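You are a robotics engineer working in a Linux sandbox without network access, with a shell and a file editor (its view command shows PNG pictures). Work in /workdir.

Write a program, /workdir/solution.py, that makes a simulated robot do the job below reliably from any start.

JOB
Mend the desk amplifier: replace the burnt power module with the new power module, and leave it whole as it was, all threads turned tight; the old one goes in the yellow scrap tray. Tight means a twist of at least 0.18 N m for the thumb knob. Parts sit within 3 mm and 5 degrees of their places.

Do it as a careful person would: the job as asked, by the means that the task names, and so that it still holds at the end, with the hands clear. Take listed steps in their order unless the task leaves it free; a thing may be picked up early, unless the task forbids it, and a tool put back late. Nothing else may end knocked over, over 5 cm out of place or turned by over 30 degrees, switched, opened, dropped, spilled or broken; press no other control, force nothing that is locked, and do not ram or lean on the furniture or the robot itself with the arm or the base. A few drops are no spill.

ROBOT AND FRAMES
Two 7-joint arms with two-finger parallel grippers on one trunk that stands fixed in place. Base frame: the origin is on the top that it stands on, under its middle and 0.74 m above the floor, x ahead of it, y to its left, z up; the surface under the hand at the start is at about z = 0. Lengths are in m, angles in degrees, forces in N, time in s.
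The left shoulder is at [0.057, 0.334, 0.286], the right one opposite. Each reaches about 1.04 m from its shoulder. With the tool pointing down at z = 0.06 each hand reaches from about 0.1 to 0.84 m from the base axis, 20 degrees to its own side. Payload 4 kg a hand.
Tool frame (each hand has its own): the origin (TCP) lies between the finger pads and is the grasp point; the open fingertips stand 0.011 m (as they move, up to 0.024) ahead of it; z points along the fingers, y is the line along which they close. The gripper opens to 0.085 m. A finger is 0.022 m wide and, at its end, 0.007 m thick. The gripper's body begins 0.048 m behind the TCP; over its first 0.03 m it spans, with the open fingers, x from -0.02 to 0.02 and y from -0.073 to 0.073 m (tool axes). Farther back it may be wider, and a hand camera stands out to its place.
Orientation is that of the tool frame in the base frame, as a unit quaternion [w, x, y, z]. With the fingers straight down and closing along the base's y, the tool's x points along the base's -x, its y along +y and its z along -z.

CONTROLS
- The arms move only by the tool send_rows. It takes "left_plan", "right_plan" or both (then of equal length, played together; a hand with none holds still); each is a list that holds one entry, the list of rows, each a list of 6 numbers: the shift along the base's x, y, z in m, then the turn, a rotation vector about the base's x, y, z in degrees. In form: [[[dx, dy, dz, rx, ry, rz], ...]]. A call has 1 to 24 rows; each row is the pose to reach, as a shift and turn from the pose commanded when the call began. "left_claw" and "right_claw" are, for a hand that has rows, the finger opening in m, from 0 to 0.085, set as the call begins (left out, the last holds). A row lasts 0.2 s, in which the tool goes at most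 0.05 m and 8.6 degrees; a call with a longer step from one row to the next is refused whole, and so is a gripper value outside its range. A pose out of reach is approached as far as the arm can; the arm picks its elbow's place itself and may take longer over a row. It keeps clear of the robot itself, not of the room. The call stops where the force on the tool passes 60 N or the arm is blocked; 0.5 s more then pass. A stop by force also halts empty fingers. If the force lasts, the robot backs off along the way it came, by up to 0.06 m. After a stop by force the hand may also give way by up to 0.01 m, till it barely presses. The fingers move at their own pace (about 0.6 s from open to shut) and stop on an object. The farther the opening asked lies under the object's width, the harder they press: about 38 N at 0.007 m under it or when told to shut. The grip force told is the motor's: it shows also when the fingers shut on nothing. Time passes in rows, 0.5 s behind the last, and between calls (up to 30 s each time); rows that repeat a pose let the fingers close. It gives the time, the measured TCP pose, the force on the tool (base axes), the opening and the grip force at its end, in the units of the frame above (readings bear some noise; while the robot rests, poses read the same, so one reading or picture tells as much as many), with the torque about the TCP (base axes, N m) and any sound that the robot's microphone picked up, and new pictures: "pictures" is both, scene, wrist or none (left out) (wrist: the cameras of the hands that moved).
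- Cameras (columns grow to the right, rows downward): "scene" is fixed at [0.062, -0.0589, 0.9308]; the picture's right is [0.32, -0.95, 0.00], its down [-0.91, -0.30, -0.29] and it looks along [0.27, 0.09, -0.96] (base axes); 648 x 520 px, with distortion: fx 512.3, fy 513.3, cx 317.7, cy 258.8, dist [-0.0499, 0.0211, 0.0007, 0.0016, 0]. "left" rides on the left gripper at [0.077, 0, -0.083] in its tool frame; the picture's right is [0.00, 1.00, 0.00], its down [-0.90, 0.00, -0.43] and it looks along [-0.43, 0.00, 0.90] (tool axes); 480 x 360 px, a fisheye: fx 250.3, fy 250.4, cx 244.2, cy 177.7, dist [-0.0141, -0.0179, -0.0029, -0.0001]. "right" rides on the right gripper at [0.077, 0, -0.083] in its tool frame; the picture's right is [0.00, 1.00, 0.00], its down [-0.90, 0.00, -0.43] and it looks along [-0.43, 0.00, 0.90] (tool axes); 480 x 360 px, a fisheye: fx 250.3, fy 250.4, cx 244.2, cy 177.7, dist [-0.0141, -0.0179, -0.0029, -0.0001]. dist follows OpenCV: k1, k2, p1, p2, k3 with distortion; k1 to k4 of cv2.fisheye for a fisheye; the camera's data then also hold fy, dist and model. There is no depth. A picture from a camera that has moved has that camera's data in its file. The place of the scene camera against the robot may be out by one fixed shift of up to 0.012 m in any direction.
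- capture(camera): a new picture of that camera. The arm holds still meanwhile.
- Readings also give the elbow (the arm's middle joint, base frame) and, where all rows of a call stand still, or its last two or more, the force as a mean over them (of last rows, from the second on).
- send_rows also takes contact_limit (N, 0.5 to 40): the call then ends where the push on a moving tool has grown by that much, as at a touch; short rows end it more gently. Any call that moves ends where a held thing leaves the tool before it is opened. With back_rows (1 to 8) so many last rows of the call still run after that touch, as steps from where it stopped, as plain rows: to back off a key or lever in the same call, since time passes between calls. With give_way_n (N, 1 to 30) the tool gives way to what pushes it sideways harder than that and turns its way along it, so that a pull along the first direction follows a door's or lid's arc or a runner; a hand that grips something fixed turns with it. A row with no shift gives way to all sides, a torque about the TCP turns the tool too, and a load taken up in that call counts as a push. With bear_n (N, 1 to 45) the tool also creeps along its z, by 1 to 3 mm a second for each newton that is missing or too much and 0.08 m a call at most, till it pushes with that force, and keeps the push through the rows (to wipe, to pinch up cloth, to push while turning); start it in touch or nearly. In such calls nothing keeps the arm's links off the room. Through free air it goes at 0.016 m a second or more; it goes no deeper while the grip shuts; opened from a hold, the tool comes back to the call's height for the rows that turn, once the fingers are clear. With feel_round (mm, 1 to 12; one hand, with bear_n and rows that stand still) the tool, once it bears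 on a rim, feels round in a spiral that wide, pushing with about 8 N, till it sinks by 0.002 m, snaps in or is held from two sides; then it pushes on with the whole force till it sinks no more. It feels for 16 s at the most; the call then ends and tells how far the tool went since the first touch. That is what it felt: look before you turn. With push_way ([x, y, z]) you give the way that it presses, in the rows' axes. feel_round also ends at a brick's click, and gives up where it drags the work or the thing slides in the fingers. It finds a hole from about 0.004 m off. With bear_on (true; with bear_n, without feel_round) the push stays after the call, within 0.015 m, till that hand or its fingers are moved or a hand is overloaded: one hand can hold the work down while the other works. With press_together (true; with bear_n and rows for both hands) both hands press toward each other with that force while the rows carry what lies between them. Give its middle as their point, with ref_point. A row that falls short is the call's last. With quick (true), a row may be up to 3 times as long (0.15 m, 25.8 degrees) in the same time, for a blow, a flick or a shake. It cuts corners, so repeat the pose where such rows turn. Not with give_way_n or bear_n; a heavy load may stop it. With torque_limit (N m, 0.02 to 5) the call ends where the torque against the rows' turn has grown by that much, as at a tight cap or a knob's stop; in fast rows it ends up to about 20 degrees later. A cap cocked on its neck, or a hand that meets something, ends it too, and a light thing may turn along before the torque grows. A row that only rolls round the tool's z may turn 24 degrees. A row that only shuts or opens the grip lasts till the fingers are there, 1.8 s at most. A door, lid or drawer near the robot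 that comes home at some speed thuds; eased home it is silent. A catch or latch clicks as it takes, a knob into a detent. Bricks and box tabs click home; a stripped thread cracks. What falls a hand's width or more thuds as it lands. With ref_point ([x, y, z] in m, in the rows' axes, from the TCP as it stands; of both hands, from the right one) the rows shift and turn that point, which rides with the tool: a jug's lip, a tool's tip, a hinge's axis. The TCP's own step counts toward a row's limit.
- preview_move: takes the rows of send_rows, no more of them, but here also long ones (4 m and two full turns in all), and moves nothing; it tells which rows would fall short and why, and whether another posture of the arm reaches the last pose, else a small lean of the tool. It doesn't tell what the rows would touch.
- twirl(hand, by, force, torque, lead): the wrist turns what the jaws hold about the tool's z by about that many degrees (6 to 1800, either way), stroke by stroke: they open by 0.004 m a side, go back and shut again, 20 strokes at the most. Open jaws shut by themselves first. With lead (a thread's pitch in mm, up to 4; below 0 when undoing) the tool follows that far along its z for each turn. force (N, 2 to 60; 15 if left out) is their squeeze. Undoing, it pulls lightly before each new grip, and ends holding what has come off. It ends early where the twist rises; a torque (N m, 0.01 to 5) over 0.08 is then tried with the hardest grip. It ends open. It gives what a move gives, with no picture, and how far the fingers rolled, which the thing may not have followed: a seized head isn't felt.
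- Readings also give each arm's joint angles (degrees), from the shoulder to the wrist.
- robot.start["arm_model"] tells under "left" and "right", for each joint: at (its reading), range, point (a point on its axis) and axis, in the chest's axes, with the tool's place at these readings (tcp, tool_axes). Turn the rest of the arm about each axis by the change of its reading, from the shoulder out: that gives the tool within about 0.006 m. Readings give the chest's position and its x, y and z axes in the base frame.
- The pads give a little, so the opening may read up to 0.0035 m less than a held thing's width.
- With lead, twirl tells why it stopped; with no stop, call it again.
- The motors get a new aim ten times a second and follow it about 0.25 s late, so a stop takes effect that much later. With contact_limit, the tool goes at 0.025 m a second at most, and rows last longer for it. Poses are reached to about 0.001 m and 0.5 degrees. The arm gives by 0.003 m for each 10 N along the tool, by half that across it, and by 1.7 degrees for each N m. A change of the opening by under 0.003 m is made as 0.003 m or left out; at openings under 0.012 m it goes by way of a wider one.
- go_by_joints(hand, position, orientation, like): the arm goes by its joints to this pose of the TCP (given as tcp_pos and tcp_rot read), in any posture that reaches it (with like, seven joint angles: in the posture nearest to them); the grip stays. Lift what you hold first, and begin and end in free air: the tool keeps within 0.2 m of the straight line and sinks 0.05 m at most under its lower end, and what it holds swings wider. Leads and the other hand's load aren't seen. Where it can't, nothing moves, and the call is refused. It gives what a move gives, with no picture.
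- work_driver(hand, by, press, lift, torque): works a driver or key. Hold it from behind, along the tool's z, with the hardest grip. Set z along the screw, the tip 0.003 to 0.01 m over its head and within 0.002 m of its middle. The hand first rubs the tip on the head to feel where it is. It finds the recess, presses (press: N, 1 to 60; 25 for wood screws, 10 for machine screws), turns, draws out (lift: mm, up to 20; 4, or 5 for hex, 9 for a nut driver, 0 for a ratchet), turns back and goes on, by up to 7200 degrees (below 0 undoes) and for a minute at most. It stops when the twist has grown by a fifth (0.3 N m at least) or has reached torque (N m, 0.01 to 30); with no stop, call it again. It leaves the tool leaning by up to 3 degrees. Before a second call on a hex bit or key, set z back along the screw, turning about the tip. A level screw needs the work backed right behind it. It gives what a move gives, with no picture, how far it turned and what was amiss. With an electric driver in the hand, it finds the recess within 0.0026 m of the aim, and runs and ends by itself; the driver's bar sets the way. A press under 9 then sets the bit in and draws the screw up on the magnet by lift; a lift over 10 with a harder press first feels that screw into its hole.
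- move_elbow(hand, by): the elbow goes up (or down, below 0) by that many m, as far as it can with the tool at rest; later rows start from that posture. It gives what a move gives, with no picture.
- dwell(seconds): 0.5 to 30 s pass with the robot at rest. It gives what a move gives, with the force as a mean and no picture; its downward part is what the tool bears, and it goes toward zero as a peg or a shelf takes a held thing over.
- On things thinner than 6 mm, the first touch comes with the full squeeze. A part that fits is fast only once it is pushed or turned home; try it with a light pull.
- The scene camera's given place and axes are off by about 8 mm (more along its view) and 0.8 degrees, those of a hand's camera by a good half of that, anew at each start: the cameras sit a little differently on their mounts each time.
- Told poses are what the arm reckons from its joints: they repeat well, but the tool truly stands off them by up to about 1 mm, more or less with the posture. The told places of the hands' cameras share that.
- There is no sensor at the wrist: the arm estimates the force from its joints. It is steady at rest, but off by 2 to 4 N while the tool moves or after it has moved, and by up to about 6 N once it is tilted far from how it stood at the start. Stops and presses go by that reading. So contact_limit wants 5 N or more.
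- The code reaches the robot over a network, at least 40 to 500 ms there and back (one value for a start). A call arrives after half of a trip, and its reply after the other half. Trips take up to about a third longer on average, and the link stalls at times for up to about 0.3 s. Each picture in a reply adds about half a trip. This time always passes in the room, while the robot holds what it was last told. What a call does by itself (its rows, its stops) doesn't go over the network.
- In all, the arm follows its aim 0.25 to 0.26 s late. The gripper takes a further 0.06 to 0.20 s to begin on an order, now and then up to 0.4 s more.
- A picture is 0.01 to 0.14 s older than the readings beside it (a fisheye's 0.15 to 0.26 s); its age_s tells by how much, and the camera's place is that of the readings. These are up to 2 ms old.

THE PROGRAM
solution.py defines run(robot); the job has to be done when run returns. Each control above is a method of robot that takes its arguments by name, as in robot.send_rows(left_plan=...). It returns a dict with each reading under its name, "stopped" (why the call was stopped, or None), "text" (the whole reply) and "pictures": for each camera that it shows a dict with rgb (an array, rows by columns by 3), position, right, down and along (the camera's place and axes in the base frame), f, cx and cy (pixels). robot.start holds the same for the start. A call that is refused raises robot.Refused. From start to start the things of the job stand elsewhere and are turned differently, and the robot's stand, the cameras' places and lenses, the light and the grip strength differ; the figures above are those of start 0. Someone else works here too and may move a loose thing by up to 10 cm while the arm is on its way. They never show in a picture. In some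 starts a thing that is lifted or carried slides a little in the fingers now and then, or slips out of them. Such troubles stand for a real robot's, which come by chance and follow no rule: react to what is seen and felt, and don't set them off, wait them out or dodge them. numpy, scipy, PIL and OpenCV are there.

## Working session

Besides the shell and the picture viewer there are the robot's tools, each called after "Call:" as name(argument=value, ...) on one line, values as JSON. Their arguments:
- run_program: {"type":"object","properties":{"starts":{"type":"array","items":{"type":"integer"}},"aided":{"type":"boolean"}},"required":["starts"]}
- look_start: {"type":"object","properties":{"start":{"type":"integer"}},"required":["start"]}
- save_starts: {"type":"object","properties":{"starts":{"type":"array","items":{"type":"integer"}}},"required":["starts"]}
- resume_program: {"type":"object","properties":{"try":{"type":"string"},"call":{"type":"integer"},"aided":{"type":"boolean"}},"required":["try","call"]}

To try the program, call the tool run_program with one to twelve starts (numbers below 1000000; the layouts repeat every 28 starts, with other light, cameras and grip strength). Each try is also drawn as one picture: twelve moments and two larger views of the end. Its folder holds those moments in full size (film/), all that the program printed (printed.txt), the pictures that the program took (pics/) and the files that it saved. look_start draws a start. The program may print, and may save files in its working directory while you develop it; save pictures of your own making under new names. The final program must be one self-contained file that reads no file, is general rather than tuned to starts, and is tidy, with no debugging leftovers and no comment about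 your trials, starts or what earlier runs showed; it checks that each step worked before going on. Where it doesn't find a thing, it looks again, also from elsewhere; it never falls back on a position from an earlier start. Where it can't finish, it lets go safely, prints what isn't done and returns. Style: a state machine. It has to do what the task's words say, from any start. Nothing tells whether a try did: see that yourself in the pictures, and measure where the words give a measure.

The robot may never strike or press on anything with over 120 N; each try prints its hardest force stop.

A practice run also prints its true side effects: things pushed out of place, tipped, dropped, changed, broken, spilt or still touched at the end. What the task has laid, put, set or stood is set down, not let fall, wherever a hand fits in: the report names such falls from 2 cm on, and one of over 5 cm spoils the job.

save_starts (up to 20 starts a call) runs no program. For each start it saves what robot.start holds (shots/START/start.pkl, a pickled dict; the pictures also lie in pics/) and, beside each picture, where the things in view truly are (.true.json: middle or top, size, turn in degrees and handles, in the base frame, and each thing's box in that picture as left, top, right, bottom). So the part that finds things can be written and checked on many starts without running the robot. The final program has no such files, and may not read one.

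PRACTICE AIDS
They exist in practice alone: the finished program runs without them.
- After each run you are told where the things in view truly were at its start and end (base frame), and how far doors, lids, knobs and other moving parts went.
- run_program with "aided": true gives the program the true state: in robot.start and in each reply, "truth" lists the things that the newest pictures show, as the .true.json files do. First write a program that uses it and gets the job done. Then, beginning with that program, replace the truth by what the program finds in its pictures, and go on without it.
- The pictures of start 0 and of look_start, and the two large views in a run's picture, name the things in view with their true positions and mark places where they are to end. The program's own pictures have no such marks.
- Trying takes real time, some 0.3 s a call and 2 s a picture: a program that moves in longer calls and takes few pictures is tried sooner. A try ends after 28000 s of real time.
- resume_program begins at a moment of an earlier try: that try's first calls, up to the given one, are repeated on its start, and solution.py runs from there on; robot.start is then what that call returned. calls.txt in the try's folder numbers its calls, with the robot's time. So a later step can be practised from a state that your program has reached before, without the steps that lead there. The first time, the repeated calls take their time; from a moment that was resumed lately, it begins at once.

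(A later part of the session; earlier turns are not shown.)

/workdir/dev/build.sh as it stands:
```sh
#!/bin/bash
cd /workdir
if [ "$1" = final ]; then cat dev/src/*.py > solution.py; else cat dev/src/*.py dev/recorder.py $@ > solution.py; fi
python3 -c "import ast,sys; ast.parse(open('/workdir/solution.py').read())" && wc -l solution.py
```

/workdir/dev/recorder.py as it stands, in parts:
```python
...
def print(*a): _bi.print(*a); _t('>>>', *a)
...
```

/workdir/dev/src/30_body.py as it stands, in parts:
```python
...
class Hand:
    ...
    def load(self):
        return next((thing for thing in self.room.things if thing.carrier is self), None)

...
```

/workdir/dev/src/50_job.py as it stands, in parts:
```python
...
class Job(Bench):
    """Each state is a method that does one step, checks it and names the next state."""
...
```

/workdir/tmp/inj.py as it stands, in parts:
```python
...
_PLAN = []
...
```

```bash
cd /workdir; sed -n '/===== LID_ON/,/KNOB_ON/p' runs/038_start46/trace.txt | cut -c1-200; python3 - <<'EOF'
import pickle
L=pickle.load(open('/workdir/runs/038_start46/log.pkl','rb'))
for i,e in enumerate(L):
    if e['tag']=='LID_ON' and e['call']!='capture' and i<232:
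        r=e['rep']; kw={k:v for k,v in e['kw'].items() if 'plan' not in k and k not in('position','orientation','like')}
        print(i,e['call'],kw,r['clock'],r['left_tcp_pos'],r['left_gripper_width'],r['left_gripper_force'],r['left_force'],r['stopped'],r.get('heard'))
EOF
```

```text
[134 469s] ===== LID_ON
[134 469s]   pick lid left (0.2361 -0.1560 0.0000) y179.6 t0.0  grip (0.0000 0.0000 0.0325) y90.0 t0.0 lean 0 w52 gap 0.026
[138 473s]   track l z0.153 lid s1.00 (0.2364 -0.1562 0.0000) y179.7 t0.0 
[140 475s]   track l z0.062 lid s0.06 (0.1859 -0.1649 0.0000) y179.5 t0.0 
>>> While trying to put the lid back on: the lid stands elsewhere now.
[141 478s] ===== LID_ON
[141 478s]   pick lid left (0.1859 -0.1649 0.0000) y179.5 t0.0  grip (0.0000 0.0000 0.0325) y90.0 t0.0 lean 0 w52 gap 0.029
[144 480s]   track l z0.152 lid s1.00 (0.1865 -0.1655 0.0000) y179.5 t0.0 
[146 482s]   track l z0.062 lid s1.00 (0.1861 -0.1658 0.0000) y179.5 t0.0 
[152 492s]   load lid s0.95 slid [ 0.1  0.  -0.3] [-0.  -0.2  0.1] 
   [153 496s go_by_joints]  stopped (left hand): the held thing left the tool; the commanded pose is now the measured one
>>> While trying to put the lid back on: the lid slipped out of the fingers.
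[153 496s]   search lid
[161 516s]   fallen lid 4 agree 0.83 [ 0.176 -0.032  0.052] tilt 1 bottom 0.0379 None
[161 516s]   fallen lid 4 agree 0.82 [ 0.176 -0.03   0.053] tilt 4 bottom 0.0360 None
[161 516s]   fallen lid 4 agree 0.82 [ 0.175 -0.033  0.053] tilt 2 bottom 0.0367 None
[169 548s]   fallen lid 4 agree 0.83 [ 0.175 -0.031  0.051] tilt 0 bottom 0.0379 None
[169 548s]   pick lid left (0.1752 -0.0314 0.0384) y117.1 t0.4  grip (0.0000 0.0000 0.0335) y90.0 t0.0 lean 0 w52 gap 0.010
[177 570s]   load lid s0.86 slid [-0.8 -0.  -4. ] [ 0.1 -0.4  0.1] 
[178 577s]   set_down lid (0.2120 -0.1560 0.0000) y-0.0 t0.0 tilt 0 lean 0
   [180 580s send_rows]  stopped in row 8 (left hand): the held thing left the tool; the commanded pose is now the measured one
>>> While trying to put the lid back on: the lid slipped out of the fingers.
[181 581s]   search lid
[189 603s]   fallen lid 4 agree 0.79 [ 0.212 -0.156  0.013] tilt 0 bottom 0.0000 None
[189 603s]   fallen lid 4 agree 0.77 [ 0.215 -0.157  0.013] tilt 0 bottom 0.0000 None
[197 633s]   fallen lid 4 agree 0.78 [ 0.213 -0.157  0.013] tilt 0 bottom 0.0000 None
[197 633s] ===== LID_ON
[197 633s]   pick lid left (0.2131 -0.1566 0.0000) y0.0 t0.0  grip (0.0000 0.0000 0.0325) y-90.0 t0.0 lean 0 w52 gap 0.028
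[201 655s]   track l z0.152 lid s1.00 (0.2114 -0.1563 0.0000) y-0.0 t0.0 
[203 657s]   track l z0.062 lid s0.99 (0.2114 -0.1568 0.0000) y-0.1 t0.0 
>>> While trying to put the lid back on: the lid slipped out of the fingers.
   [208 664s send_rows]  stopped in row 1 (left hand): the held thing left the tool; the commanded pose is now the measured one
[208 664s]   search lid
[216 682s]   fallen lid 4 agree 0.79 [ 0.214 -0.158  0.013] tilt 0 bottom 0.0000 None
[216 682s]   fallen lid 4 agree 0.77 [ 0.212 -0.157  0.013] tilt 0 bottom 0.0000 None
[224 712s]   fallen lid 4 agree 0.79 [ 0.213 -0.157  0.013] tilt 0 bottom 0.0000 None
[224 712s] ===== LID_ON
[224 712s]   pick lid left (0.2129 -0.1571 0.0000) y-0.1 t0.0  grip (0.0000 0.0000 0.0325) y-90.0 t0.0 lean 0 w52 gap 0.028
[228 722s]   track l z0.152 lid s1.00 (0.2115 -0.1579 0.0000) y-0.1 t0.0 
[230 724s]   track l z0.062 lid s0.98 (0.2111 -0.1584 0.0000) y-0.1 t0.0 
[236 734s]   load lid s0.98 slid [-0.  -0.  -0.4] [ 0. -0.  0.] 
[239 750s]   load lid s0.94 slid [-0.1 -0.  -0.4] [ 0.  -0.   0.1] 
[239 750s]   track l z0.152 amplifier s0.97 (0.2163 0.0216 0.0000) y-98.3 t0.0 
[242 758s]   contact 8 z 0.0743 load z 0.0421 [0.1, 0.1, 5.8]
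[245 761s]   track l z0.135 lid s1.00 (0.2164 0.0213 0.0420) y81.4 t0.0 
[245 761s] ===== KNOB_ON
135 send_rows {'left_claw': 0.075} 470.4 [0.2076, -0.0183, 0.1355] 0.0757 0.0 [-0.4, 1.7, -0.4] None None
136 go_by_joints {'hand': 'left'} 472.4 [0.2366, -0.156, 0.1526] 0.0757 0.1 [-0.2, 2.2, 1.1] None None
137 send_rows {} 473.2 [0.2365, -0.1558, 0.1526] 0.0757 0.0 [-0.4, 2.3, 1.0] None None
139 send_rows {} 475.4 [0.2366, -0.1563, 0.0624] 0.0757 0.0 [-1.3, 1.6, 2.5] None None
141 send_rows {} 477.6 [0.2358, -0.156, 0.1301] 0.0757 0.0 [0.3, 1.6, -1.2] None None
142 go_by_joints {'hand': 'left'} 478.8 [0.1854, -0.1648, 0.1533] 0.0757 0.1 [1.2, 2.0, -0.7] None None
143 send_rows {} 479.6 [0.1858, -0.1647, 0.1525] 0.0757 0.0 [1.3, 2.1, -0.7] None None
145 send_rows {} 481.7 [0.1867, -0.1655, 0.0624] 0.0757 0.1 [-0.1, 1.9, 1.2] None None
147 send_rows {} 482.6 [0.1858, -0.1663, 0.0573] 0.0757 0.1 [0.0, 1.9, 1.1] None None
148 send_rows {'contact_limit': 10} 485.0 [0.186, -0.1658, 0.0328] 0.0757 0.1 [-0.1, 1.9, 2.5] None None
149 send_rows {'left_claw': 0.039999999999999994} 486.2 [0.186, -0.1656, 0.0328] 0.052 42.6 [-0.4, 2.5, 2.4] None None
150 send_rows {} 489.0 [0.186, -0.1654, 0.0527] 0.052 42.3 [0.3, 1.2, -1.7] None None
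151 send_rows {} 491.8 [0.1862, -0.1657, 0.1534] 0.052 43.4 [0.0, 1.8, -2.5] None None
153 go_by_joints {'hand': 'left'} 495.6 [0.1748, -0.0278, 0.152] 0.0396 0.0 [-1.0, 1.1, 1.0] stopped (left hand): the held thing left the tool; the commanded pose is now the measured one None
154 go_by_joints {'hand': 'left'} 500.1 [0.1734, -0.0272, 0.1995] 0.0396 0.0 [-0.2, 1.6, 0.6] None None
156 go_by_joints {'hand': 'left'} 505.6 [0.1738, -0.0271, 0.1999] 0.0396 0.1 [0.7, 1.3, 0.7] None None
158 go_by_joints {'hand': 'left'} 510.9 [0.1737, -0.0272, 0.1998] 0.0396 0.1 [-0.3, 1.6, 0.9] None None
160 go_by_joints {'hand': 'left'} 516.4 [0.1738, -0.0272, 0.1999] 0.0396 0.0 [-0.7, 1.5, 0.7] None None
162 go_by_joints {'hand': 'left'} 532.1 [0.1763, -0.0323, 0.192] 0.0396 0.0 [-1.3, 1.6, 1.6] None None
164 go_by_joints {'hand': 'left'} 537.5 [0.1759, -0.0317, 0.1917] 0.0396 0.0 [0.3, 1.9, 0.2] None None
166 go_by_joints {'hand': 'left'} 543.0 [0.1759, -0.032, 0.1917] 0.0396 0.2 [-0.5, 0.1, 1.5] None None
168 go_by_joints {'hand': 'left'} 548.3 [0.1764, -0.032, 0.1916] 0.0396 0.1 [-0.5, 1.4, 0.8] None None
170 send_rows {'left_claw': 0.066} 556.1 [0.1765, -0.0321, 0.1918] 0.0656 0.0 [-0.6, 1.3, 0.8] None None
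171 go_by_joints {'hand': 'left'} 560.1 [0.175, -0.0314, 0.1543] 0.0656 0.1 [-1.2, 1.1, 0.6] None None
172 send_rows {} 561.4 [0.1749, -0.0313, 0.0962] 0.0656 0.0 [-1.6, 1.3, 1.5] None None
173 send_rows {'contact_limit': 10} 563.8 [0.1748, -0.0314, 0.072] 0.0656 0.0 [-0.1, 1.5, 2.3] None None
174 send_rows {'left_claw': 0.039999999999999994} 565.0 [0.1748, -0.0321, 0.0729] 0.052 43.4 [-0.2, 1.3, 3.2] None None
175 send_rows {} 567.8 [0.1749, -0.0315, 0.093] 0.052 42.5 [-0.1, 0.8, -1.8] None None
176 send_rows {} 569.8 [0.1753, -0.0314, 0.1549] 0.052 43.2 [-0.1, 1.4, -1.3] None None
178 go_by_joints {'hand': 'left'} 577.0 [0.2116, -0.1012, 0.1497] 0.052 42.7 [-0.6, 1.5, 0.4] None None
179 send_rows {} 578.3 [0.2118, -0.1571, 0.1492] 0.052 43.3 [-0.3, 2.7, 0.4] None None
180 send_rows {'contact_limit': 10} 580.3 [0.2116, -0.1565, 0.1131] 0.0396 0.0 [-0.5, 1.3, 1.7] stopped in row 8 (left hand): the held thing left the tool; the commanded pose is now the measured one None
181 send_rows {} 581.3 [0.2113, -0.1564, 0.1307] 0.0396 0.0 [0.2, 0.6, -1.3] None None
182 go_by_joints {'hand': 'left'} 586.6 [0.2116, -0.1568, 0.1998] 0.0396 0.1 [0.0, 1.6, 0.3] None None
184 go_by_joints {'hand': 'left'} 592.0 [0.2121, -0.1561, 0.1996] 0.0396 0.1 [-0.6, 1.4, 1.3] None None
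186 go_by_joints {'hand': 'left'} 597.4 [0.2114, -0.1561, 0.1998] 0.0396 0.0 [0.1, 1.0, 1.4] None None
188 go_by_joints {'hand': 'left'} 602.8 [0.2118, -0.156, 0.2003] 0.0396 0.0 [-1.1, 1.3, 0.1] None None
190 go_by_joints {'hand': 'left'} 617.0 [0.2119, -0.1563, 0.1529] 0.0396 0.1 [-0.5, 2.5, 1.7] None None
192 go_by_joints {'hand': 'left'} 622.3 [0.2124, -0.1561, 0.1533] 0.0396 0.1 [-1.6, 0.6, -0.5] None None
194 go_by_joints {'hand': 'left'} 627.8 [0.2119, -0.1561, 0.1529] 0.0396 0.0 [-1.6, 1.1, -0.2] None None
196 go_by_joints {'hand': 'left'} 633.4 [0.2122, -0.1563, 0.1531] 0.0396 0.1 [-0.6, 0.3, 1.3] None None
198 send_rows {'left_claw': 0.075} 640.4 [0.2122, -0.1563, 0.1531] 0.0757 0.0 [-0.6, 0.3, 1.3] None None
199 go_by_joints {'hand': 'left'} 653.8 [0.2128, -0.1562, 0.1523] 0.0757 0.0 [-1.6, 2.2, 0.8] None None
200 send_rows {} 654.6 [0.2129, -0.1563, 0.1524] 0.0757 0.1 [-1.6, 2.0, 0.7] None None
202 send_rows {} 656.7 [0.2117, -0.1566, 0.0621] 0.0757 0.1 [-0.7, 1.5, 2.2] None None
204 send_rows {} 657.6 [0.2116, -0.157, 0.0577] 0.0757 0.1 [-0.4, 1.9, 2.1] None None
205 send_rows {'contact_limit': 10} 660.0 [0.211, -0.1565, 0.0327] 0.0757 0.1 [0.4, 1.0, 3.1] None None
206 send_rows {'left_claw': 0.039999999999999994} 661.2 [0.2108, -0.1565, 0.0332] 0.052 42.4 [0.1, 1.6, 3.4] None None
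207 send_rows {} 663.9 [0.2113, -0.1567, 0.0534] 0.0411 1.0 [-0.4, 1.4, -0.5] None None
208 send_rows {} 664.3 [0.2113, -0.1565, 0.0532] 0.0396 0.1 [-0.3, 1.2, -0.4] stopped in row 1 (left hand): the held thing left the tool; the commanded pose is now the measured one None
209 go_by_joints {'hand': 'left'} 666.4 [0.2116, -0.1572, 0.2004] 0.0396 0.1 [-1.1, 1.6, -1.4] None None
211 go_by_joints {'hand': 'left'} 671.8 [0.2112, -0.1571, 0.1999] 0.0396 0.0 [-1.0, 1.6, 0.7] None None
213 go_by_joints {'hand': 'left'} 677.2 [0.2114, -0.1569, 0.2002] 0.0396 0.1 [0.0, 1.0, 0.7] None None
215 go_by_joints {'hand': 'left'} 682.5 [0.211, -0.1569, 0.2] 0.0396 0.1 [0.4, 0.7, 1.4] None None
217 go_by_joints {'hand': 'left'} 696.4 [0.2136, -0.1578, 0.1531] 0.0396 0.0 [-0.9, 0.1, 2.2] None None
219 go_by_joints {'hand': 'left'} 701.7 [0.2136, -0.1576, 0.153] 0.0396 0.1 [0.2, 0.8, 0.8] None None
221 go_by_joints {'hand': 'left'} 707.1 [0.2137, -0.1577, 0.153] 0.0396 0.0 [-1.1, 0.8, 1.3] None None
223 go_by_joints {'hand': 'left'} 712.5 [0.2137, -0.1582, 0.1527] 0.0396 0.1 [-1.1, 0.9, 0.4] None None
225 send_rows {'left_claw': 0.075} 719.5 [0.2138, -0.1581, 0.1527] 0.0757 0.0 [-1.2, 0.8, 0.3] None None
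226 go_by_joints {'hand': 'left'} 721.6 [0.2127, -0.1571, 0.152] 0.0757 0.1 [-0.6, 1.6, -0.8] None None
227 send_rows {} 722.3 [0.2128, -0.157, 0.1519] 0.0757 0.0 [-0.7, 1.7, -0.8] None None
229 send_rows {} 724.5 [0.2114, -0.1577, 0.0619] 0.0757 0.0 [-0.5, 1.1, 1.0] None None
231 send_rows {} 725.4 [0.2112, -0.1582, 0.0575] 0.0757 0.1 [-0.6, 1.2, 1.2] None None
```

```bash
cd /workdir; cat tmp/inj.py; echo ------; cat tmp/drop.py; echo ------; cat tmp/x1.py
```

```text
# ---- dev-only slip injector: _PLAN = [(state, where, amount)], where in lift (height), travel (share), down
_PLAN = []
def _due(hand, where):
    if hand.load is not None and _PLAN and _PLAN[0][1] == where and _PLAN[0][0] == REC.tag and not vars(REC).get('busy'):
        return _PLAN.pop(0)
def _slip(hand, what):
    thing = hand.load
    hand.link.call('send_rows', **{hand.name + '_plan': [[[0] * 6] * 3], hand.name + '_claw': hand.held_width + 0.005})
    _bi.print('INJECT', what, thing.name, _d(thing.pose)); _p('INJECT', what, _d(thing.pose))
    hand.link.reply = dict(hand.link.reply, stopped='left the tool'); hand.check_load()
_lo, _tr, _td, _rc = Bench.lift_out, Hand.travel, Bench.touch_down, Job.recover
def _lift_out(hand):
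    d = _due(hand, 'lift')
    if d:
        hand.rise(hand.pose[2, 3] + min(0.02, d[2]), 0.002); hand.rise(hand.pose[2, 3] + d[2] - 0.02); _slip(hand, d)
    _lo(hand)
def _travel(hand, goal):
    d = _due(hand, 'travel')
    if d:
        hand.other.park(); way = np.array([hand.posture, *hand.plan(goal)]); at = d[2] * (len(way) - 1); n = min(int(at), len(way) - 2)
        hand._follow([*way[1:n + 1], way[n] + (at - n) * (way[n + 1] - way[n])]); _slip(hand, d)
    _tr(hand, goal)
def _touch_down(hand, *a):
    d = _due(hand, 'down')
    if d: hand.rise(hand.pose[2, 3] + d[2]); _slip(hand, d)
    return _td(hand, *a)
def _recover(job, trouble):
    REC.busy = True
    try: _rc(job, trouble)
    finally: REC.busy = False
Bench.lift_out, Hand.travel, Bench.touch_down, Job.recover = staticmethod(_lift_out), _travel, staticmethod(_touch_down), _recover
def _until(job, first, last):
    """run from a state until another one begins"""
    class Stop(BaseException): pass
    def stop(): raise Stop
    setattr(job, last.lower(), stop)
    try: job.run(State[first])
    except Stop: _bi.print('reached', last)
------

def _truth(thing):
    t = REC.truth[_NAMES[thing.name]]; return t, upright(*t['centre'][:2], t['foot_top_z'][0], t['yaw'])
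def _drop(job, thing, rel, base, move=(0, 0), tilt=(0, 0), views=4):
    """take the thing, hold it at base @ rel, open the fingers a little (moving), look round"""
    Room.standing0 = getattr(Room, 'standing0', Room.standing)
    if thing.carrier is None and thing.pose[2, 3] > 0.002: Room.standing = lambda s, but=(): []
    pose = base @ rel @ twist([0, 0, 0, *tilt, 0])
    spots = [(0.0, pose @ upright(yaw=y)) for y in ((0, 180) if thing.period else range(0, 360, 90))]
    try:
        hand = job.fetch(thing, spots, job.room.things)
        _, pose, stance = job.best_spot(hand, thing, thing.offset, spots, job.room.things)
    finally: Room.standing = Room.standing0
    hand.travel(stance.posture); hand.reach(upright(*(-0.5 * np.array(move))) @ pose @ inverse(thing.offset))
    thing.put(levelled(pose, 0)); thing.lost = True
    hand.glide(upright(*move) @ hand.aim, max(np.hypot(*move) / 4, 0.001), **{hand.name + '_claw': hand.held_width + 0.004})
    hand.glide(hand.aim); hand.set_fingers(0.07); hand.rise(0.17)
    REC.tag = 'FALL:' + thing.name
    hand.look()
    t, p = _truth(thing)
    if views and (t['tilt'] > 2 or p[2, 3] > 0.002): job.look_round(hand, (*pose[:2, 3], 0.2), count=views)
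    REC.tag = ''
    t, p = _truth(thing); r = inverse(base) @ p
    _bi.print(thing.name, 'from', _d(inverse(base) @ pose), move, '->', _d(r), 'tilt', t['tilt'], t['foot_top_z'], 'call', len(REC.log) - 1)
    if t['tilt'] < 4:
        thing.put(p); return True
def _try(*a, **k):
    try: return _drop(*a, **k)
    except Trouble as e: _bi.print('trouble', e)
def _rescue(job, *things):
    for t in things: t.lost = True
    for h in job.hands: h.aim = h.pose
    trouble = Moved('test'); n0 = len(REC.log)
    for n in range(8):
        try:
            job.recover(trouble); break
        except Missing as e: print("  ..", e); return False
        except Trouble as e: trouble = e; print('  ..', e)
    else: _bi.print('NOT RESCUED'); return False
    _bi.print('rescued', [(t.name, _err(t, t.pose)) for t in things], 'rounds', n, 'calls', len(REC.log) - n0)
    return all(_truth(t)[0]['tilt'] < 2 for t in things)
------
def _tip(j, thing, tilt):
    """lay the thing down tipped"""
    rests = thing.rests; thing.rests = (tilt,)
    try: j.shift(thing, j.free_spots(thing))
    except Trouble as e: print('tipped:', e)
    thing.rests = rests
def _run(robot):
    c = robot.start['clock']
    if abs(c - 550.7) < 2:
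        j = _restore(Job(robot), '022_start33', 'OLD_OUT')
        j.new.put(upright(0.142, -0.125)); j.old.put(levelled(j.old.pose, 0))
        if _rescue(j, j.old):
            _PLAN[:] = [('OLD_OUT', 'travel', 1.0), ('OLD_OUT', 'down', 0.03)]
            _until(j, 'OLD_OUT', 'NEW_IN')
    else:
        j = _restore(Job(robot), '022_start29', 'LID_OFF')
        _tip(j, j.knob, 90); j.search(j.knob); _tip(j, j.knob, 180)
        _rescue(j, j.knob)
```

```bash
cd /workdir; cat > tmp/x2.py <<'EOF'

_run0 = _run
def _run(robot):
    rng = np.random.default_rng(int(np.asarray(robot.start['pictures']['scene']['rgb'], np.int64).sum()) + _SEED)
    for s in ('KNOB_OFF', 'LID_OFF', 'OLD_OUT', 'NEW_IN', 'LID_ON', 'KNOB_ON'):
        if rng.random() < _ODDS.get(s, 0.5):
            w = rng.choice(['lift', 'travel', 'travel', 'down'])
            _PLAN.append((s, str(w), round(float({'lift': rng.uniform(0.02, 0.1), 'travel': rng.uniform(0.05, 1), 'down': rng.uniform(0, 0.07)}[w]), 3)))
    _bi.print('PLAN', _PLAN)
    Job.TRIES = 12
    _run0(robot)
_SEED, _ODDS = 1, {'KNOB_OFF': 0.25, 'KNOB_ON': 0.4, 'OLD_OUT': 0.7}
EOF
dev/build.sh tmp/inj.py tmp/x2.py
```

```text
2079 solution.py
```

Call:
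run_program(starts=[0,1,2,3,4,5,6,7,8,10,11,20], aided=true)

```text
start 0: the program ran to its end; ended at 1145 s after 327 calls; force stops 0; side effects: none; picture: runs/039_start0/film.png
truly, at the start (base frame, m): amplifier case middle [0.247, 0.004, 0.04], turned -78.0 degrees; amplifier lid middle [0.247, 0.004, 0.055], turned -78.0 degrees; new power module middle [0.21, -0.174, 0.018], turned -38.0 degrees; thumb knob middle [0.247, 0.004, 0.075], turned -78.0 degrees; scrap tray top [0.25, 0.195, 0.004], turned -90.0 degrees; lid middle [0.42, 0.47, 0.23], turned -70.0 degrees; leaflet middle [0.534, 0.03, 0.133], turned -70.0 degrees; water bottle middle [0.42, 0.47, 0.127], turned -70.0 degrees; parts bin middle [0.62, 0.5, 0.083], turned -90.0 degrees; yellow scrap tray middle [0.25, 0.195, 0.012], turned -90.0 degrees; mug middle [0.28, 0.48, 0.068], turned -120.0 degrees; yellow mini breadboard middle [0.685, 0.53, 0.028], turned -78.0 degrees
truly, at the end (base frame, m): amplifier case middle [0.247, 0.004, 0.04], turned -78.0 degrees; amplifier lid middle [0.247, 0.004, 0.055], turned -78.0 degrees; new power module middle [0.255, -0.035, 0.025], turned -79.0 degrees; thumb knob middle [0.247, 0.004, 0.075], turned -125.0 degrees; burnt power module middle [0.251, 0.195, 0.022], turned 0.0 degrees; scrap tray top [0.25, 0.195, 0.004], turned -90.0 degrees
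truly, parts that move: kitchen scale tare button slides from 0 (shut) to 2 (open) mm: -0 at the start, -0 to -0 on the way, -0 at the end
PLAN [('LID_OFF', 'down', 0.025), ('OLD_OUT', 'lift', 0.056), ('NEW_IN', 'travel', 1.0)]
INJECT ('LID_OFF', 'down', 0.025) lid (0.3676 -0.1439 0.0370) y-150.0 t0.0
While trying to take the lid off: the lid slipped out of the fingers.
INJECT ('OLD_OUT', 'lift', 0.056) burnt module (0.2548 -0.0340 0.0627) y-79.1 t0.3
While trying to put the burnt module into the scrap tray: the burnt module slipped out of the fingers.
While trying to put the burnt module into the scrap tray: the burnt module was shifted to where it can be gripped.
INJECT ('NEW_IN', 'travel', 1.0) new module (0.2548 -0.0345 0.0951) y-78.8 t0.1
While trying to plug the new module in: the new module slipped out of the fingers.
While trying to plug the new module in: the new module was shifted to where it can be gripped.
The amplifier is mended.

start 1: the program ran to its end; ended at 2046 s after 506 calls; force stops 0; side effects: none; picture: runs/039_start1/film.png
truly, at the start (base frame, m): amplifier case middle [0.222, -0.041, 0.04], turned -159.0 degrees; amplifier lid middle [0.222, -0.041, 0.055], turned -159.0 degrees; new power module middle [0.235, -0.315, 0.018], turned -95.0 degrees; thumb knob middle [0.222, -0.042, 0.075], turned -159.0 degrees; scrap tray top [0.25, 0.195, 0.004], turned -90.0 degrees; leaflet middle [0.463, -0.091, 0.133], turned -86.0 degrees; lid middle [0.42, 0.47, 0.23], turned -70.0 degrees; yellow scrap tray middle [0.25, 0.195, 0.012], turned -90.0 degrees; water bottle middle [0.42, 0.47, 0.127], turned -70.0 degrees
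truly, at the end (base frame, m): amplifier case middle [0.221, -0.041, 0.04], turned -159.0 degrees; amplifier lid middle [0.222, -0.042, 0.055], turned -159.0 degrees; thumb knob middle [0.221, -0.042, 0.075], turned 89.0 degrees; burnt power module middle [0.251, 0.194, 0.022], turned 90.0 degrees; scrap tray top [0.25, 0.195, 0.004], turned -90.0 degrees
PLAN [('KNOB_OFF', 'down', 0.034), ('OLD_OUT', 'lift', 0.096), ('NEW_IN', 'lift', 0.068), ('LID_ON', 'travel', 0.123)]
INJECT ('KNOB_OFF', 'down', 0.034) thumb knob (0.2718 -0.1562 0.0459) y-60.1 t0.1
While trying to unscrew the thumb knob: the thumb knob slipped out of the fingers.
While trying to unscrew the thumb knob: the thumb knob slipped out of the fingers.
INJECT ('OLD_OUT', 'lift', 0.096) burnt module (0.1843 -0.0565 0.1034) y-158.8 t0.1
While trying to put the burnt module into the scrap tray: the burnt module slipped out of the fingers.
While trying to put the burnt module into the scrap tray: the burnt module was shifted to where it can be gripped.
While trying to put the burnt module into the scrap tray: the burnt module slipped out of the fingers.
While trying to put the burnt module into the scrap tray: the fingers met something above the burnt module.
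While trying to put the burnt module into the scrap tray: the burnt module was let go before it stood upright.
While trying to put the burnt module into the scrap tray: the burnt module was let go before it stood upright.
INJECT ('NEW_IN', 'lift', 0.068) new module (0.2345 -0.3148 0.0675) y-94.9 t0.3
While trying to plug the new module in: the new module slipped out of the fingers.
While trying to plug the new module in: the new module was shifted to where it can be gripped.
INJECT ('LID_ON', 'travel', 0.123) lid (0.1298 0.1292 0.1157) y81.2 t0.6
While trying to put the lid back on: the lid slipped out of the fingers.
The amplifier is mended.

start 2: the program ran to its end; ended at 1561 s after 471 calls; force stops 0; side effects: none; picture: runs/039_start2/film.png
truly, at the start (base frame, m): amplifier case middle [0.207, -0.037, 0.04], turned -9.0 degrees; amplifier lid middle [0.207, -0.036, 0.055], turned -9.0 degrees; new power module middle [0.066, -0.22, 0.018], turned 94.0 degrees; thumb knob middle [0.207, -0.036, 0.075], turned -9.0 degrees; scrap tray top [0.25, 0.195, 0.004], turned -90.0 degrees; leaflet middle [0.463, -0.02, 0.133], turned -98.0 degrees; yellow scrap tray middle [0.25, 0.195, 0.012], turned -90.0 degrees; lid middle [0.42, 0.47, 0.23], turned -70.0 degrees; water bottle middle [0.42, 0.47, 0.127], turned -70.0 degrees
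truly, at the end (base frame, m): amplifier case middle [0.207, -0.037, 0.04], turned -9.0 degrees; amplifier lid middle [0.207, -0.036, 0.055], turned -9.0 degrees; thumb knob middle [0.207, -0.036, 0.075], turned 70.0 degrees; burnt power module middle [0.253, 0.194, 0.022], turned 0.0 degrees; scrap tray top [0.25, 0.195, 0.004], turned -90.0 degrees
truly, parts that move: kitchen scale tare button slides from 0 (shut) to 2 (open) mm: -0 at the start, -0 to -0 on the way, -0 at the end
PLAN [('NEW_IN', 'lift', 0.031), ('KNOB_ON', 'travel', 0.188)]
While trying to unscrew the thumb knob: the thumb knob slipped out of the fingers.
While trying to unscrew the thumb knob: the thumb knob was shifted to where it can be gripped.
INJECT ('NEW_IN', 'lift', 0.031) new module (0.0663 -0.2201 0.0305) y93.9 t0.2
While trying to plug the new module in: the new module slipped out of the fingers.
While trying to plug the new module in: the new module was shifted to where it can be gripped.
While trying to put the lid back on: the lid slipped out of the fingers.
INJECT ('KNOB_ON', 'travel', 0.188) thumb knob (0.1492 -0.1226 0.0962) y-58.8 t0.1
While trying to set the thumb knob on its stud: the thumb knob slipped out of the fingers.
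While trying to set the thumb knob on its stud: the thumb knob was shifted to where it can be gripped.
The amplifier is mended.

start 3: the program ran to its end; ended at 974 s after 266 calls; force stops 0; side effects: none; picture: runs/039_start3/film.png
truly, at the start (base frame, m): amplifier case middle [0.198, -0.006, 0.04], turned -67.0 degrees; amplifier lid middle [0.199, -0.006, 0.055], turned -67.0 degrees; new power module middle [0.039, -0.147, 0.018], turned -159.0 degrees; thumb knob middle [0.199, -0.006, 0.075], turned -67.0 degrees; scrap tray top [0.2, 0.195, 0.004], turned -90.0 degrees; leaflet middle [0.466, -0.036, 0.133], turned -75.0 degrees; lid middle [0.37, 0.47, 0.23], turned -70.0 degrees; water bottle middle [0.37, 0.47, 0.127], turned -70.0 degrees; yellow scrap tray middle [0.2, 0.195, 0.012], turned -90.0 degrees
truly, at the end (base frame, m): amplifier case middle [0.198, -0.007, 0.04], turned -67.0 degrees; amplifier lid middle [0.198, -0.007, 0.055], turned -67.0 degrees; thumb knob middle [0.199, -0.007, 0.075], turned 103.0 degrees; burnt power module middle [0.2, 0.196, 0.022], turned -90.0 degrees; scrap tray top [0.2, 0.195, 0.004], turned -90.0 degrees
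truly, parts that move: kitchen scale tare button slides from 0 (shut) to 2 (open) mm: -0 at the start, -0 to -0 on the way, -0 at the end
PLAN [('NEW_IN', 'travel', 0.39), ('LID_ON', 'lift', 0.084)]
INJECT ('NEW_IN', 'travel', 0.39) new module (0.1169 -0.1167 0.0963) y-123.8 t0.2
While trying to plug the new module in: the new module slipped out of the fingers.
INJECT ('LID_ON', 'lift', 0.084) lid (0.2479 -0.1805 0.0848) y29.7 t0.1
While trying to put the lid back on: the lid slipped out of the fingers.
The amplifier is mended.

start 4: the program ran to its end; ended at 943 s after 256 calls; force stops 0; side effects: none; picture: runs/039_start4/film.png
truly, at the start (base frame, m): amplifier case middle [0.22, -0.094, 0.04], turned -57.0 degrees; amplifier lid middle [0.221, -0.093, 0.055], turned -57.0 degrees; new power module middle [0.076, -0.2, 0.018], turned 151.0 degrees; thumb knob middle [0.221, -0.093, 0.075], turned -57.0 degrees; scrap tray top [0.25, 0.195, 0.004], turned -90.0 degrees; leaflet middle [0.439, -0.07, 0.133], turned -89.0 degrees; yellow scrap tray middle [0.25, 0.195, 0.012], turned -90.0 degrees
truly, at the end (base frame, m): amplifier case middle [0.22, -0.094, 0.04], turned -57.0 degrees; amplifier lid middle [0.221, -0.094, 0.055], turned -58.0 degrees; new power module middle [0.242, -0.127, 0.025], turned -58.0 degrees; thumb knob middle [0.22, -0.093, 0.075], turned -103.0 degrees; burnt power module middle [0.251, 0.195, 0.022], turned 0.0 degrees
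PLAN [('LID_OFF', 'travel', 0.234)]
INJECT ('LID_OFF', 'travel', 0.234) lid (0.2454 -0.1443 0.1249) y-57.7 t0.3
While trying to take the lid off: the lid slipped out of the fingers.
While trying to take the lid off: the lid was shifted to where it can be gripped.
While trying to put the lid back on: the lid stands elsewhere now.
The amplifier is mended.

start 5: the program ran to its end; ended at 1076 s after 296 calls; force stops 0; side effects: none; picture: runs/039_start5/film.png
truly, at the start (base frame, m): amplifier case middle [0.19, 0.019, 0.04], turned -104.0 degrees; amplifier lid middle [0.19, 0.019, 0.055], turned -104.0 degrees; new power module middle [0.219, -0.153, 0.018], turned -98.0 degrees; thumb knob middle [0.19, 0.019, 0.075], turned -104.0 degrees; scrap tray top [0.25, 0.195, 0.004], turned -90.0 degrees; lid middle [0.42, 0.47, 0.23], turned -70.0 degrees; leaflet middle [0.468, -0.036, 0.133], turned -75.0 degrees; water bottle middle [0.42, 0.47, 0.127], turned -70.0 degrees; yellow scrap tray middle [0.25, 0.195, 0.012], turned -90.0 degrees; mug middle [0.28, 0.48, 0.068], turned -120.0 degrees
truly, at the end (base frame, m): amplifier case middle [0.189, 0.019, 0.04], turned -104.0 degrees; amplifier lid middle [0.19, 0.019, 0.055], turned -104.0 degrees; thumb knob middle [0.19, 0.019, 0.075], turned 138.0 degrees; burnt power module middle [0.251, 0.196, 0.022], turned -90.0 degrees; scrap tray top [0.25, 0.195, 0.004], turned -90.0 degrees
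truly, parts that move: kitchen scale tare button slides from 0 (shut) to 2 (open) mm: -0 at the start, -0 to -0 on the way, -0 at the end
PLAN [('NEW_IN', 'travel', 0.51), ('LID_ON', 'lift', 0.065)]
INJECT ('NEW_IN', 'travel', 0.51) new module (0.2004 -0.0879 0.0969) y-100.8 t0.4
While trying to plug the new module in: the new module slipped out of the fingers.
While trying to plug the new module in: the new module was shifted to where it can be gripped.
INJECT ('LID_ON', 'lift', 0.065) lid (0.2834 -0.2646 0.0647) y30.2 t0.0
While trying to put the lid back on: the lid slipped out of the fingers.
The amplifier is mended.

start 6: the program ran to its end; ended at 1224 s after 354 calls; force stops 0; side effects: none; picture: runs/039_start6/film.png
truly, at the start (base frame, m): amplifier case middle [0.215, 0.023, 0.04], turned -91.0 degrees; amplifier lid middle [0.215, 0.023, 0.055], turned -91.0 degrees; new power module middle [0.121, -0.137, 0.018], turned -89.0 degrees; thumb knob middle [0.215, 0.023, 0.075], turned -91.0 degrees; scrap tray top [0.25, 0.195, 0.004], turned -90.0 degrees; lid middle [0.42, 0.47, 0.23], turned -70.0 degrees; leaflet middle [0.466, 0.087, 0.133], turned -84.0 degrees; water bottle middle [0.42, 0.47, 0.127], turned -70.0 degrees; yellow scrap tray middle [0.25, 0.195, 0.012], turned -90.0 degrees; mug middle [0.28, 0.48, 0.068], turned -120.0 degrees; parts bin middle [0.62, 0.5, 0.083], turned -90.0 degrees
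truly, at the end (base frame, m): amplifier case middle [0.215, 0.023, 0.04], turned -91.0 degrees; amplifier lid middle [0.215, 0.023, 0.055], turned -91.0 degrees; new power module middle [0.215, -0.017, 0.025], turned -91.0 degrees; thumb knob middle [0.215, 0.023, 0.075], turned 40.0 degrees; burnt power module middle [0.249, 0.195, 0.022], turned -45.0 degrees; scrap tray top [0.25, 0.195, 0.004], turned -90.0 degrees
truly, parts that move: kitchen scale tare button slides from 0 (shut) to 2 (open) mm: -0 at the start, -0 to -0 on the way, -0 at the end
PLAN [('LID_OFF', 'down', 0.005), ('NEW_IN', 'down', 0.047), ('LID_ON', 'down', 0.033)]
INJECT ('LID_OFF', 'down', 0.005) lid (0.2724 -0.1442 0.0174) y-179.8 t0.2
While trying to take the lid off: the lid slipped out of the fingers.
INJECT ('NEW_IN', 'down', 0.047) new module (0.2170 -0.0187 0.0744) y-90.2 t0.2
While trying to plug the new module in: the new module slipped out of the fingers.
While trying to plug the new module in: the new module was shifted to where it can be gripped.
INJECT ('LID_ON', 'down', 0.033) lid (0.2184 0.0210 0.1123) y89.7 t0.1
While trying to put the lid back on: the lid slipped out of the fingers.
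While trying to put the lid back on: the lid was shifted to where it can be gripped.
The amplifier is mended.

start 7: the program ran to its end; ended at 1157 s after 261 calls; force stops 0; side effects: none; picture: runs/039_start7/film.png
truly, at the start (base frame, m): amplifier case middle [0.193, 0.08, 0.04], turned 80.0 degrees; amplifier lid middle [0.192, 0.08, 0.055], turned 80.0 degrees; new power module middle [0.221, 0.289, 0.018], turned 118.0 degrees; thumb knob middle [0.192, 0.08, 0.075], turned 80.0 degrees; scrap tray top [0.05, -0.195, 0.004], turned 90.0 degrees
truly, at the end (base frame, m): amplifier case middle [0.192, 0.08, 0.04], turned 81.0 degrees; amplifier lid middle [0.192, 0.08, 0.055], turned 81.0 degrees; new power module middle [0.221, 0.289, 0.018], turned 118.0 degrees; thumb knob middle [0.221, 0.169, 0.007], turned -148.0 degrees; scrap tray top [0.05, -0.195, 0.004], turned 90.0 degrees
PLAN [('KNOB_OFF', 'travel', 0.654), ('OLD_OUT', 'travel', 0.428), ('KNOB_ON', 'lift', 0.036)]
INJECT ('KNOB_OFF', 'travel', 0.654) thumb knob (0.2200 0.1606 0.0942) y75.2 t0.6
While trying to unscrew the thumb knob: the thumb knob slipped out of the fingers.
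While trying to unscrew the thumb knob: the thumb knob is nowhere to be seen.
While trying to unscrew the thumb knob: the thumb knob is nowhere to be seen.
Not done: unscrew the thumb knob; take the lid off; put the burnt module into the scrap tray; plug the new module in; put the lid back on; set the thumb knob on its stud; turn the thumb knob tight.

start 8: the program ran to its end; ended at 1090 s after 295 calls; force stops 0; side effects: none; picture: runs/039_start8/film.png
truly, at the start (base frame, m): amplifier case middle [0.203, 0.017, 0.04], turned -117.0 degrees; amplifier lid middle [0.203, 0.017, 0.055], turned -117.0 degrees; new power module middle [0.247, -0.168, 0.018], turned 34.0 degrees; thumb knob middle [0.203, 0.017, 0.075], turned -117.0 degrees; scrap tray top [0.25, 0.195, 0.004], turned -90.0 degrees; leaflet middle [0.494, 0.071, 0.133], turned -111.0 degrees; lid middle [0.42, 0.47, 0.23], turned -70.0 degrees; yellow scrap tray middle [0.25, 0.195, 0.012], turned -90.0 degrees; water bottle middle [0.42, 0.47, 0.127], turned -70.0 degrees; mug middle [0.28, 0.48, 0.068], turned -120.0 degrees; parts bin middle [0.62, 0.5, 0.083], turned -90.0 degrees
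truly, at the end (base frame, m): amplifier case middle [0.202, 0.018, 0.04], turned -117.0 degrees; amplifier lid middle [0.202, 0.017, 0.055], turned -117.0 degrees; thumb knob middle [0.203, 0.017, 0.075], turned 170.0 degrees; burnt power module middle [0.25, 0.196, 0.022], turned -90.0 degrees; scrap tray top [0.25, 0.195, 0.004], turned -90.0 degrees
PLAN [('NEW_IN', 'travel', 0.557)]
INJECT ('NEW_IN', 'travel', 0.557) new module (0.2145 -0.0878 0.0982) y-50.2 t0.7
While trying to plug the new module in: the new module slipped out of the fingers.
While trying to plug the new module in: the new module was let go before it stood upright.
While trying to plug the new module in: the new module was shifted to where it can be gripped.
The amplifier is mended.

start 10: the program ran to its end; ended at 1106 s after 323 calls; force stops 0; side effects: none; picture: runs/039_start10/film.png
truly, at the start (base frame, m): amplifier case middle [0.206, 0.01, 0.04], turned -126.0 degrees; amplifier lid middle [0.207, 0.01, 0.055], turned -126.0 degrees; new power module middle [0.182, -0.135, 0.018], turned 80.0 degrees; thumb knob middle [0.207, 0.01, 0.075], turned -126.0 degrees; scrap tray top [0.25, 0.195, 0.004], turned -90.0 degrees; lid middle [0.42, 0.47, 0.23], turned -70.0 degrees; leaflet middle [0.472, 0.041, 0.133], turned -82.0 degrees; water bottle middle [0.42, 0.47, 0.127], turned -70.0 degrees; yellow scrap tray middle [0.25, 0.195, 0.012], turned -90.0 degrees; mug middle [0.28, 0.48, 0.068], turned -120.0 degrees
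truly, at the end (base frame, m): amplifier case middle [0.206, 0.01, 0.04], turned -126.0 degrees; amplifier lid middle [0.206, 0.01, 0.055], turned -126.0 degrees; new power module middle [0.183, -0.022, 0.025], turned -126.0 degrees; thumb knob middle [0.206, 0.01, 0.075], turned -167.0 degrees; burnt power module middle [0.251, 0.194, 0.022], turned 135.0 degrees; scrap tray top [0.25, 0.195, 0.004], turned -90.0 degrees
truly, parts that move: kitchen scale tare button slides from 0 (shut) to 2 (open) mm: -0 at the start, -0 to -0 on the way, -0 at the end
PLAN [('OLD_OUT', 'lift', 0.095), ('LID_ON', 'down', 0.05)]
INJECT ('OLD_OUT', 'lift', 0.095) burnt module (0.1832 -0.0223 0.1021) y-126.8 t0.3
While trying to put the burnt module into the scrap tray: the burnt module slipped out of the fingers.
While trying to put the burnt module into the scrap tray: the burnt module was shifted to where it can be gripped.
INJECT ('LID_ON', 'down', 0.05) lid (0.2055 0.0090 0.1302) y53.7 t0.2
While trying to put the lid back on: the lid slipped out of the fingers.
While trying to put the lid back on: the lid was shifted to where it can be gripped.
The amplifier is mended.

start 11: the program ran to its end; ended at 1963 s after 558 calls; force stops 0; side effects: none; picture: runs/039_start11/film.png
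truly, at the start (base frame, m): amplifier case middle [0.202, 0.028, 0.04], turned -96.0 degrees; amplifier lid middle [0.203, 0.028, 0.055], turned -96.0 degrees; new power module middle [0.23, -0.137, 0.018], turned 130.0 degrees; thumb knob middle [0.203, 0.028, 0.075], turned -96.0 degrees; scrap tray top [0.25, 0.195, 0.004], turned -90.0 degrees; lid middle [0.42, 0.47, 0.23], turned -70.0 degrees; leaflet middle [0.503, -0.052, 0.133], turned -87.0 degrees; water bottle middle [0.42, 0.47, 0.127], turned -70.0 degrees; mug middle [0.28, 0.48, 0.068], turned -120.0 degrees; parts bin middle [0.62, 0.5, 0.083], turned -90.0 degrees; yellow scrap tray middle [0.25, 0.195, 0.012], turned -90.0 degrees; yellow mini breadboard middle [0.685, 0.53, 0.028], turned -78.0 degrees
truly, at the end (base frame, m): amplifier case middle [0.202, 0.028, 0.04], turned -95.0 degrees; amplifier lid middle [0.202, 0.028, 0.055], turned -95.0 degrees; thumb knob middle [0.202, 0.028, 0.075], turned -110.0 degrees; burnt power module middle [0.249, 0.195, 0.022], turned 0.0 degrees; scrap tray top [0.25, 0.195, 0.004], turned -90.0 degrees
truly, parts that move: kitchen scale tare button slides from 0 (shut) to 2 (open) mm: -0 at the start, -0 to -0 on the way, -0 at the end
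PLAN [('OLD_OUT', 'lift', 0.095), ('NEW_IN', 'lift', 0.033), ('LID_ON', 'travel', 0.956), ('KNOB_ON', 'travel', 0.138)]
INJECT ('OLD_OUT', 'lift', 0.095) burnt module (0.1986 -0.0110 0.1021) y-95.3 t0.2
While trying to put the burnt module into the scrap tray: the burnt module slipped out of the fingers.
While trying to put the burnt module into the scrap tray: the burnt module was shifted to where it can be gripped.
INJECT ('NEW_IN', 'lift', 0.033) new module (0.2298 -0.1379 0.0335) y131.0 t0.1
While trying to plug the new module in: the new module slipped out of the fingers.
INJECT ('LID_ON', 'travel', 0.956) lid (0.1546 0.0176 0.1226) y81.7 t0.0
While trying to put the lid back on: the lid slipped out of the fingers.
While trying to put the lid back on: the lid was shifted to where it can be gripped.
INJECT ('KNOB_ON', 'travel', 0.138) thumb knob (0.2922 -0.0706 0.0950) y146.9 t0.3
While trying to set the thumb knob on its stud: the thumb knob slipped out of the fingers.
While trying to set the thumb knob on its stud: the thumb knob was let go before it stood upright.
While trying to set the thumb knob on its stud: the thumb knob was let go before it stood upright.
While trying to set the thumb knob on its stud: the thumb knob was let go before it stood upright.
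The amplifier is mended.

start 20: the program ran to its end; ended at 1358 s after 404 calls; force stops 0; side effects: none; picture: runs/039_start20/film.png
truly, at the start (base frame, m): amplifier case middle [0.168, -0.03, 0.04], turned 86.0 degrees; amplifier lid middle [0.167, -0.03, 0.055], turned 86.0 degrees; new power module middle [0.041, 0.19, 0.018], turned -111.0 degrees; thumb knob middle [0.167, -0.03, 0.075], turned 86.0 degrees; scrap tray top [0.05, -0.195, 0.004], turned 90.0 degrees
truly, at the end (base frame, m): amplifier case middle [0.167, -0.029, 0.04], turned 86.0 degrees; amplifier lid middle [0.167, -0.029, 0.055], turned 86.0 degrees; thumb knob middle [0.167, -0.029, 0.075], turned 17.0 degrees; burnt power module middle [0.05, -0.195, 0.022], turned -135.0 degrees; scrap tray top [0.05, -0.195, 0.004], turned 90.0 degrees
truly, parts that move: kitchen scale tare button slides from 0 (shut) to 2 (open) mm: -0 at the start, -0 to -0 on the way, -0 at the end
PLAN [('LID_OFF', 'travel', 0.581), ('NEW_IN', 'lift', 0.046), ('LID_ON', 'travel', 0.256), ('KNOB_ON', 'travel', 0.414)]
INJECT ('LID_OFF', 'travel', 0.581) lid (0.1809 0.0410 0.1214) y35.8 t0.1
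While trying to take the lid off: the lid slipped out of the fingers.
While trying to take the lid off: the lid was shifted to where it can be gripped.
INJECT ('NEW_IN', 'lift', 0.046) new module (0.0406 0.1904 0.0460) y-111.8 t0.2
While trying to plug the new module in: the new module slipped out of the fingers.
While trying to plug the new module in: the new module slipped out of the fingers.
INJECT ('LID_ON', 'travel', 0.256) lid (0.2053 0.0998 0.1235) y21.4 t0.2
While trying to put the lid back on: the lid slipped out of the fingers.
While trying to put the lid back on: the lid slipped out of the fingers.
INJECT ('KNOB_ON', 'travel', 0.414) thumb knob (0.1890 -0.1144 0.0972) y-91.9 t0.3
While trying to set the thumb knob on its stud: the thumb knob slipped out of the fingers.
The amplifier is mended.
```

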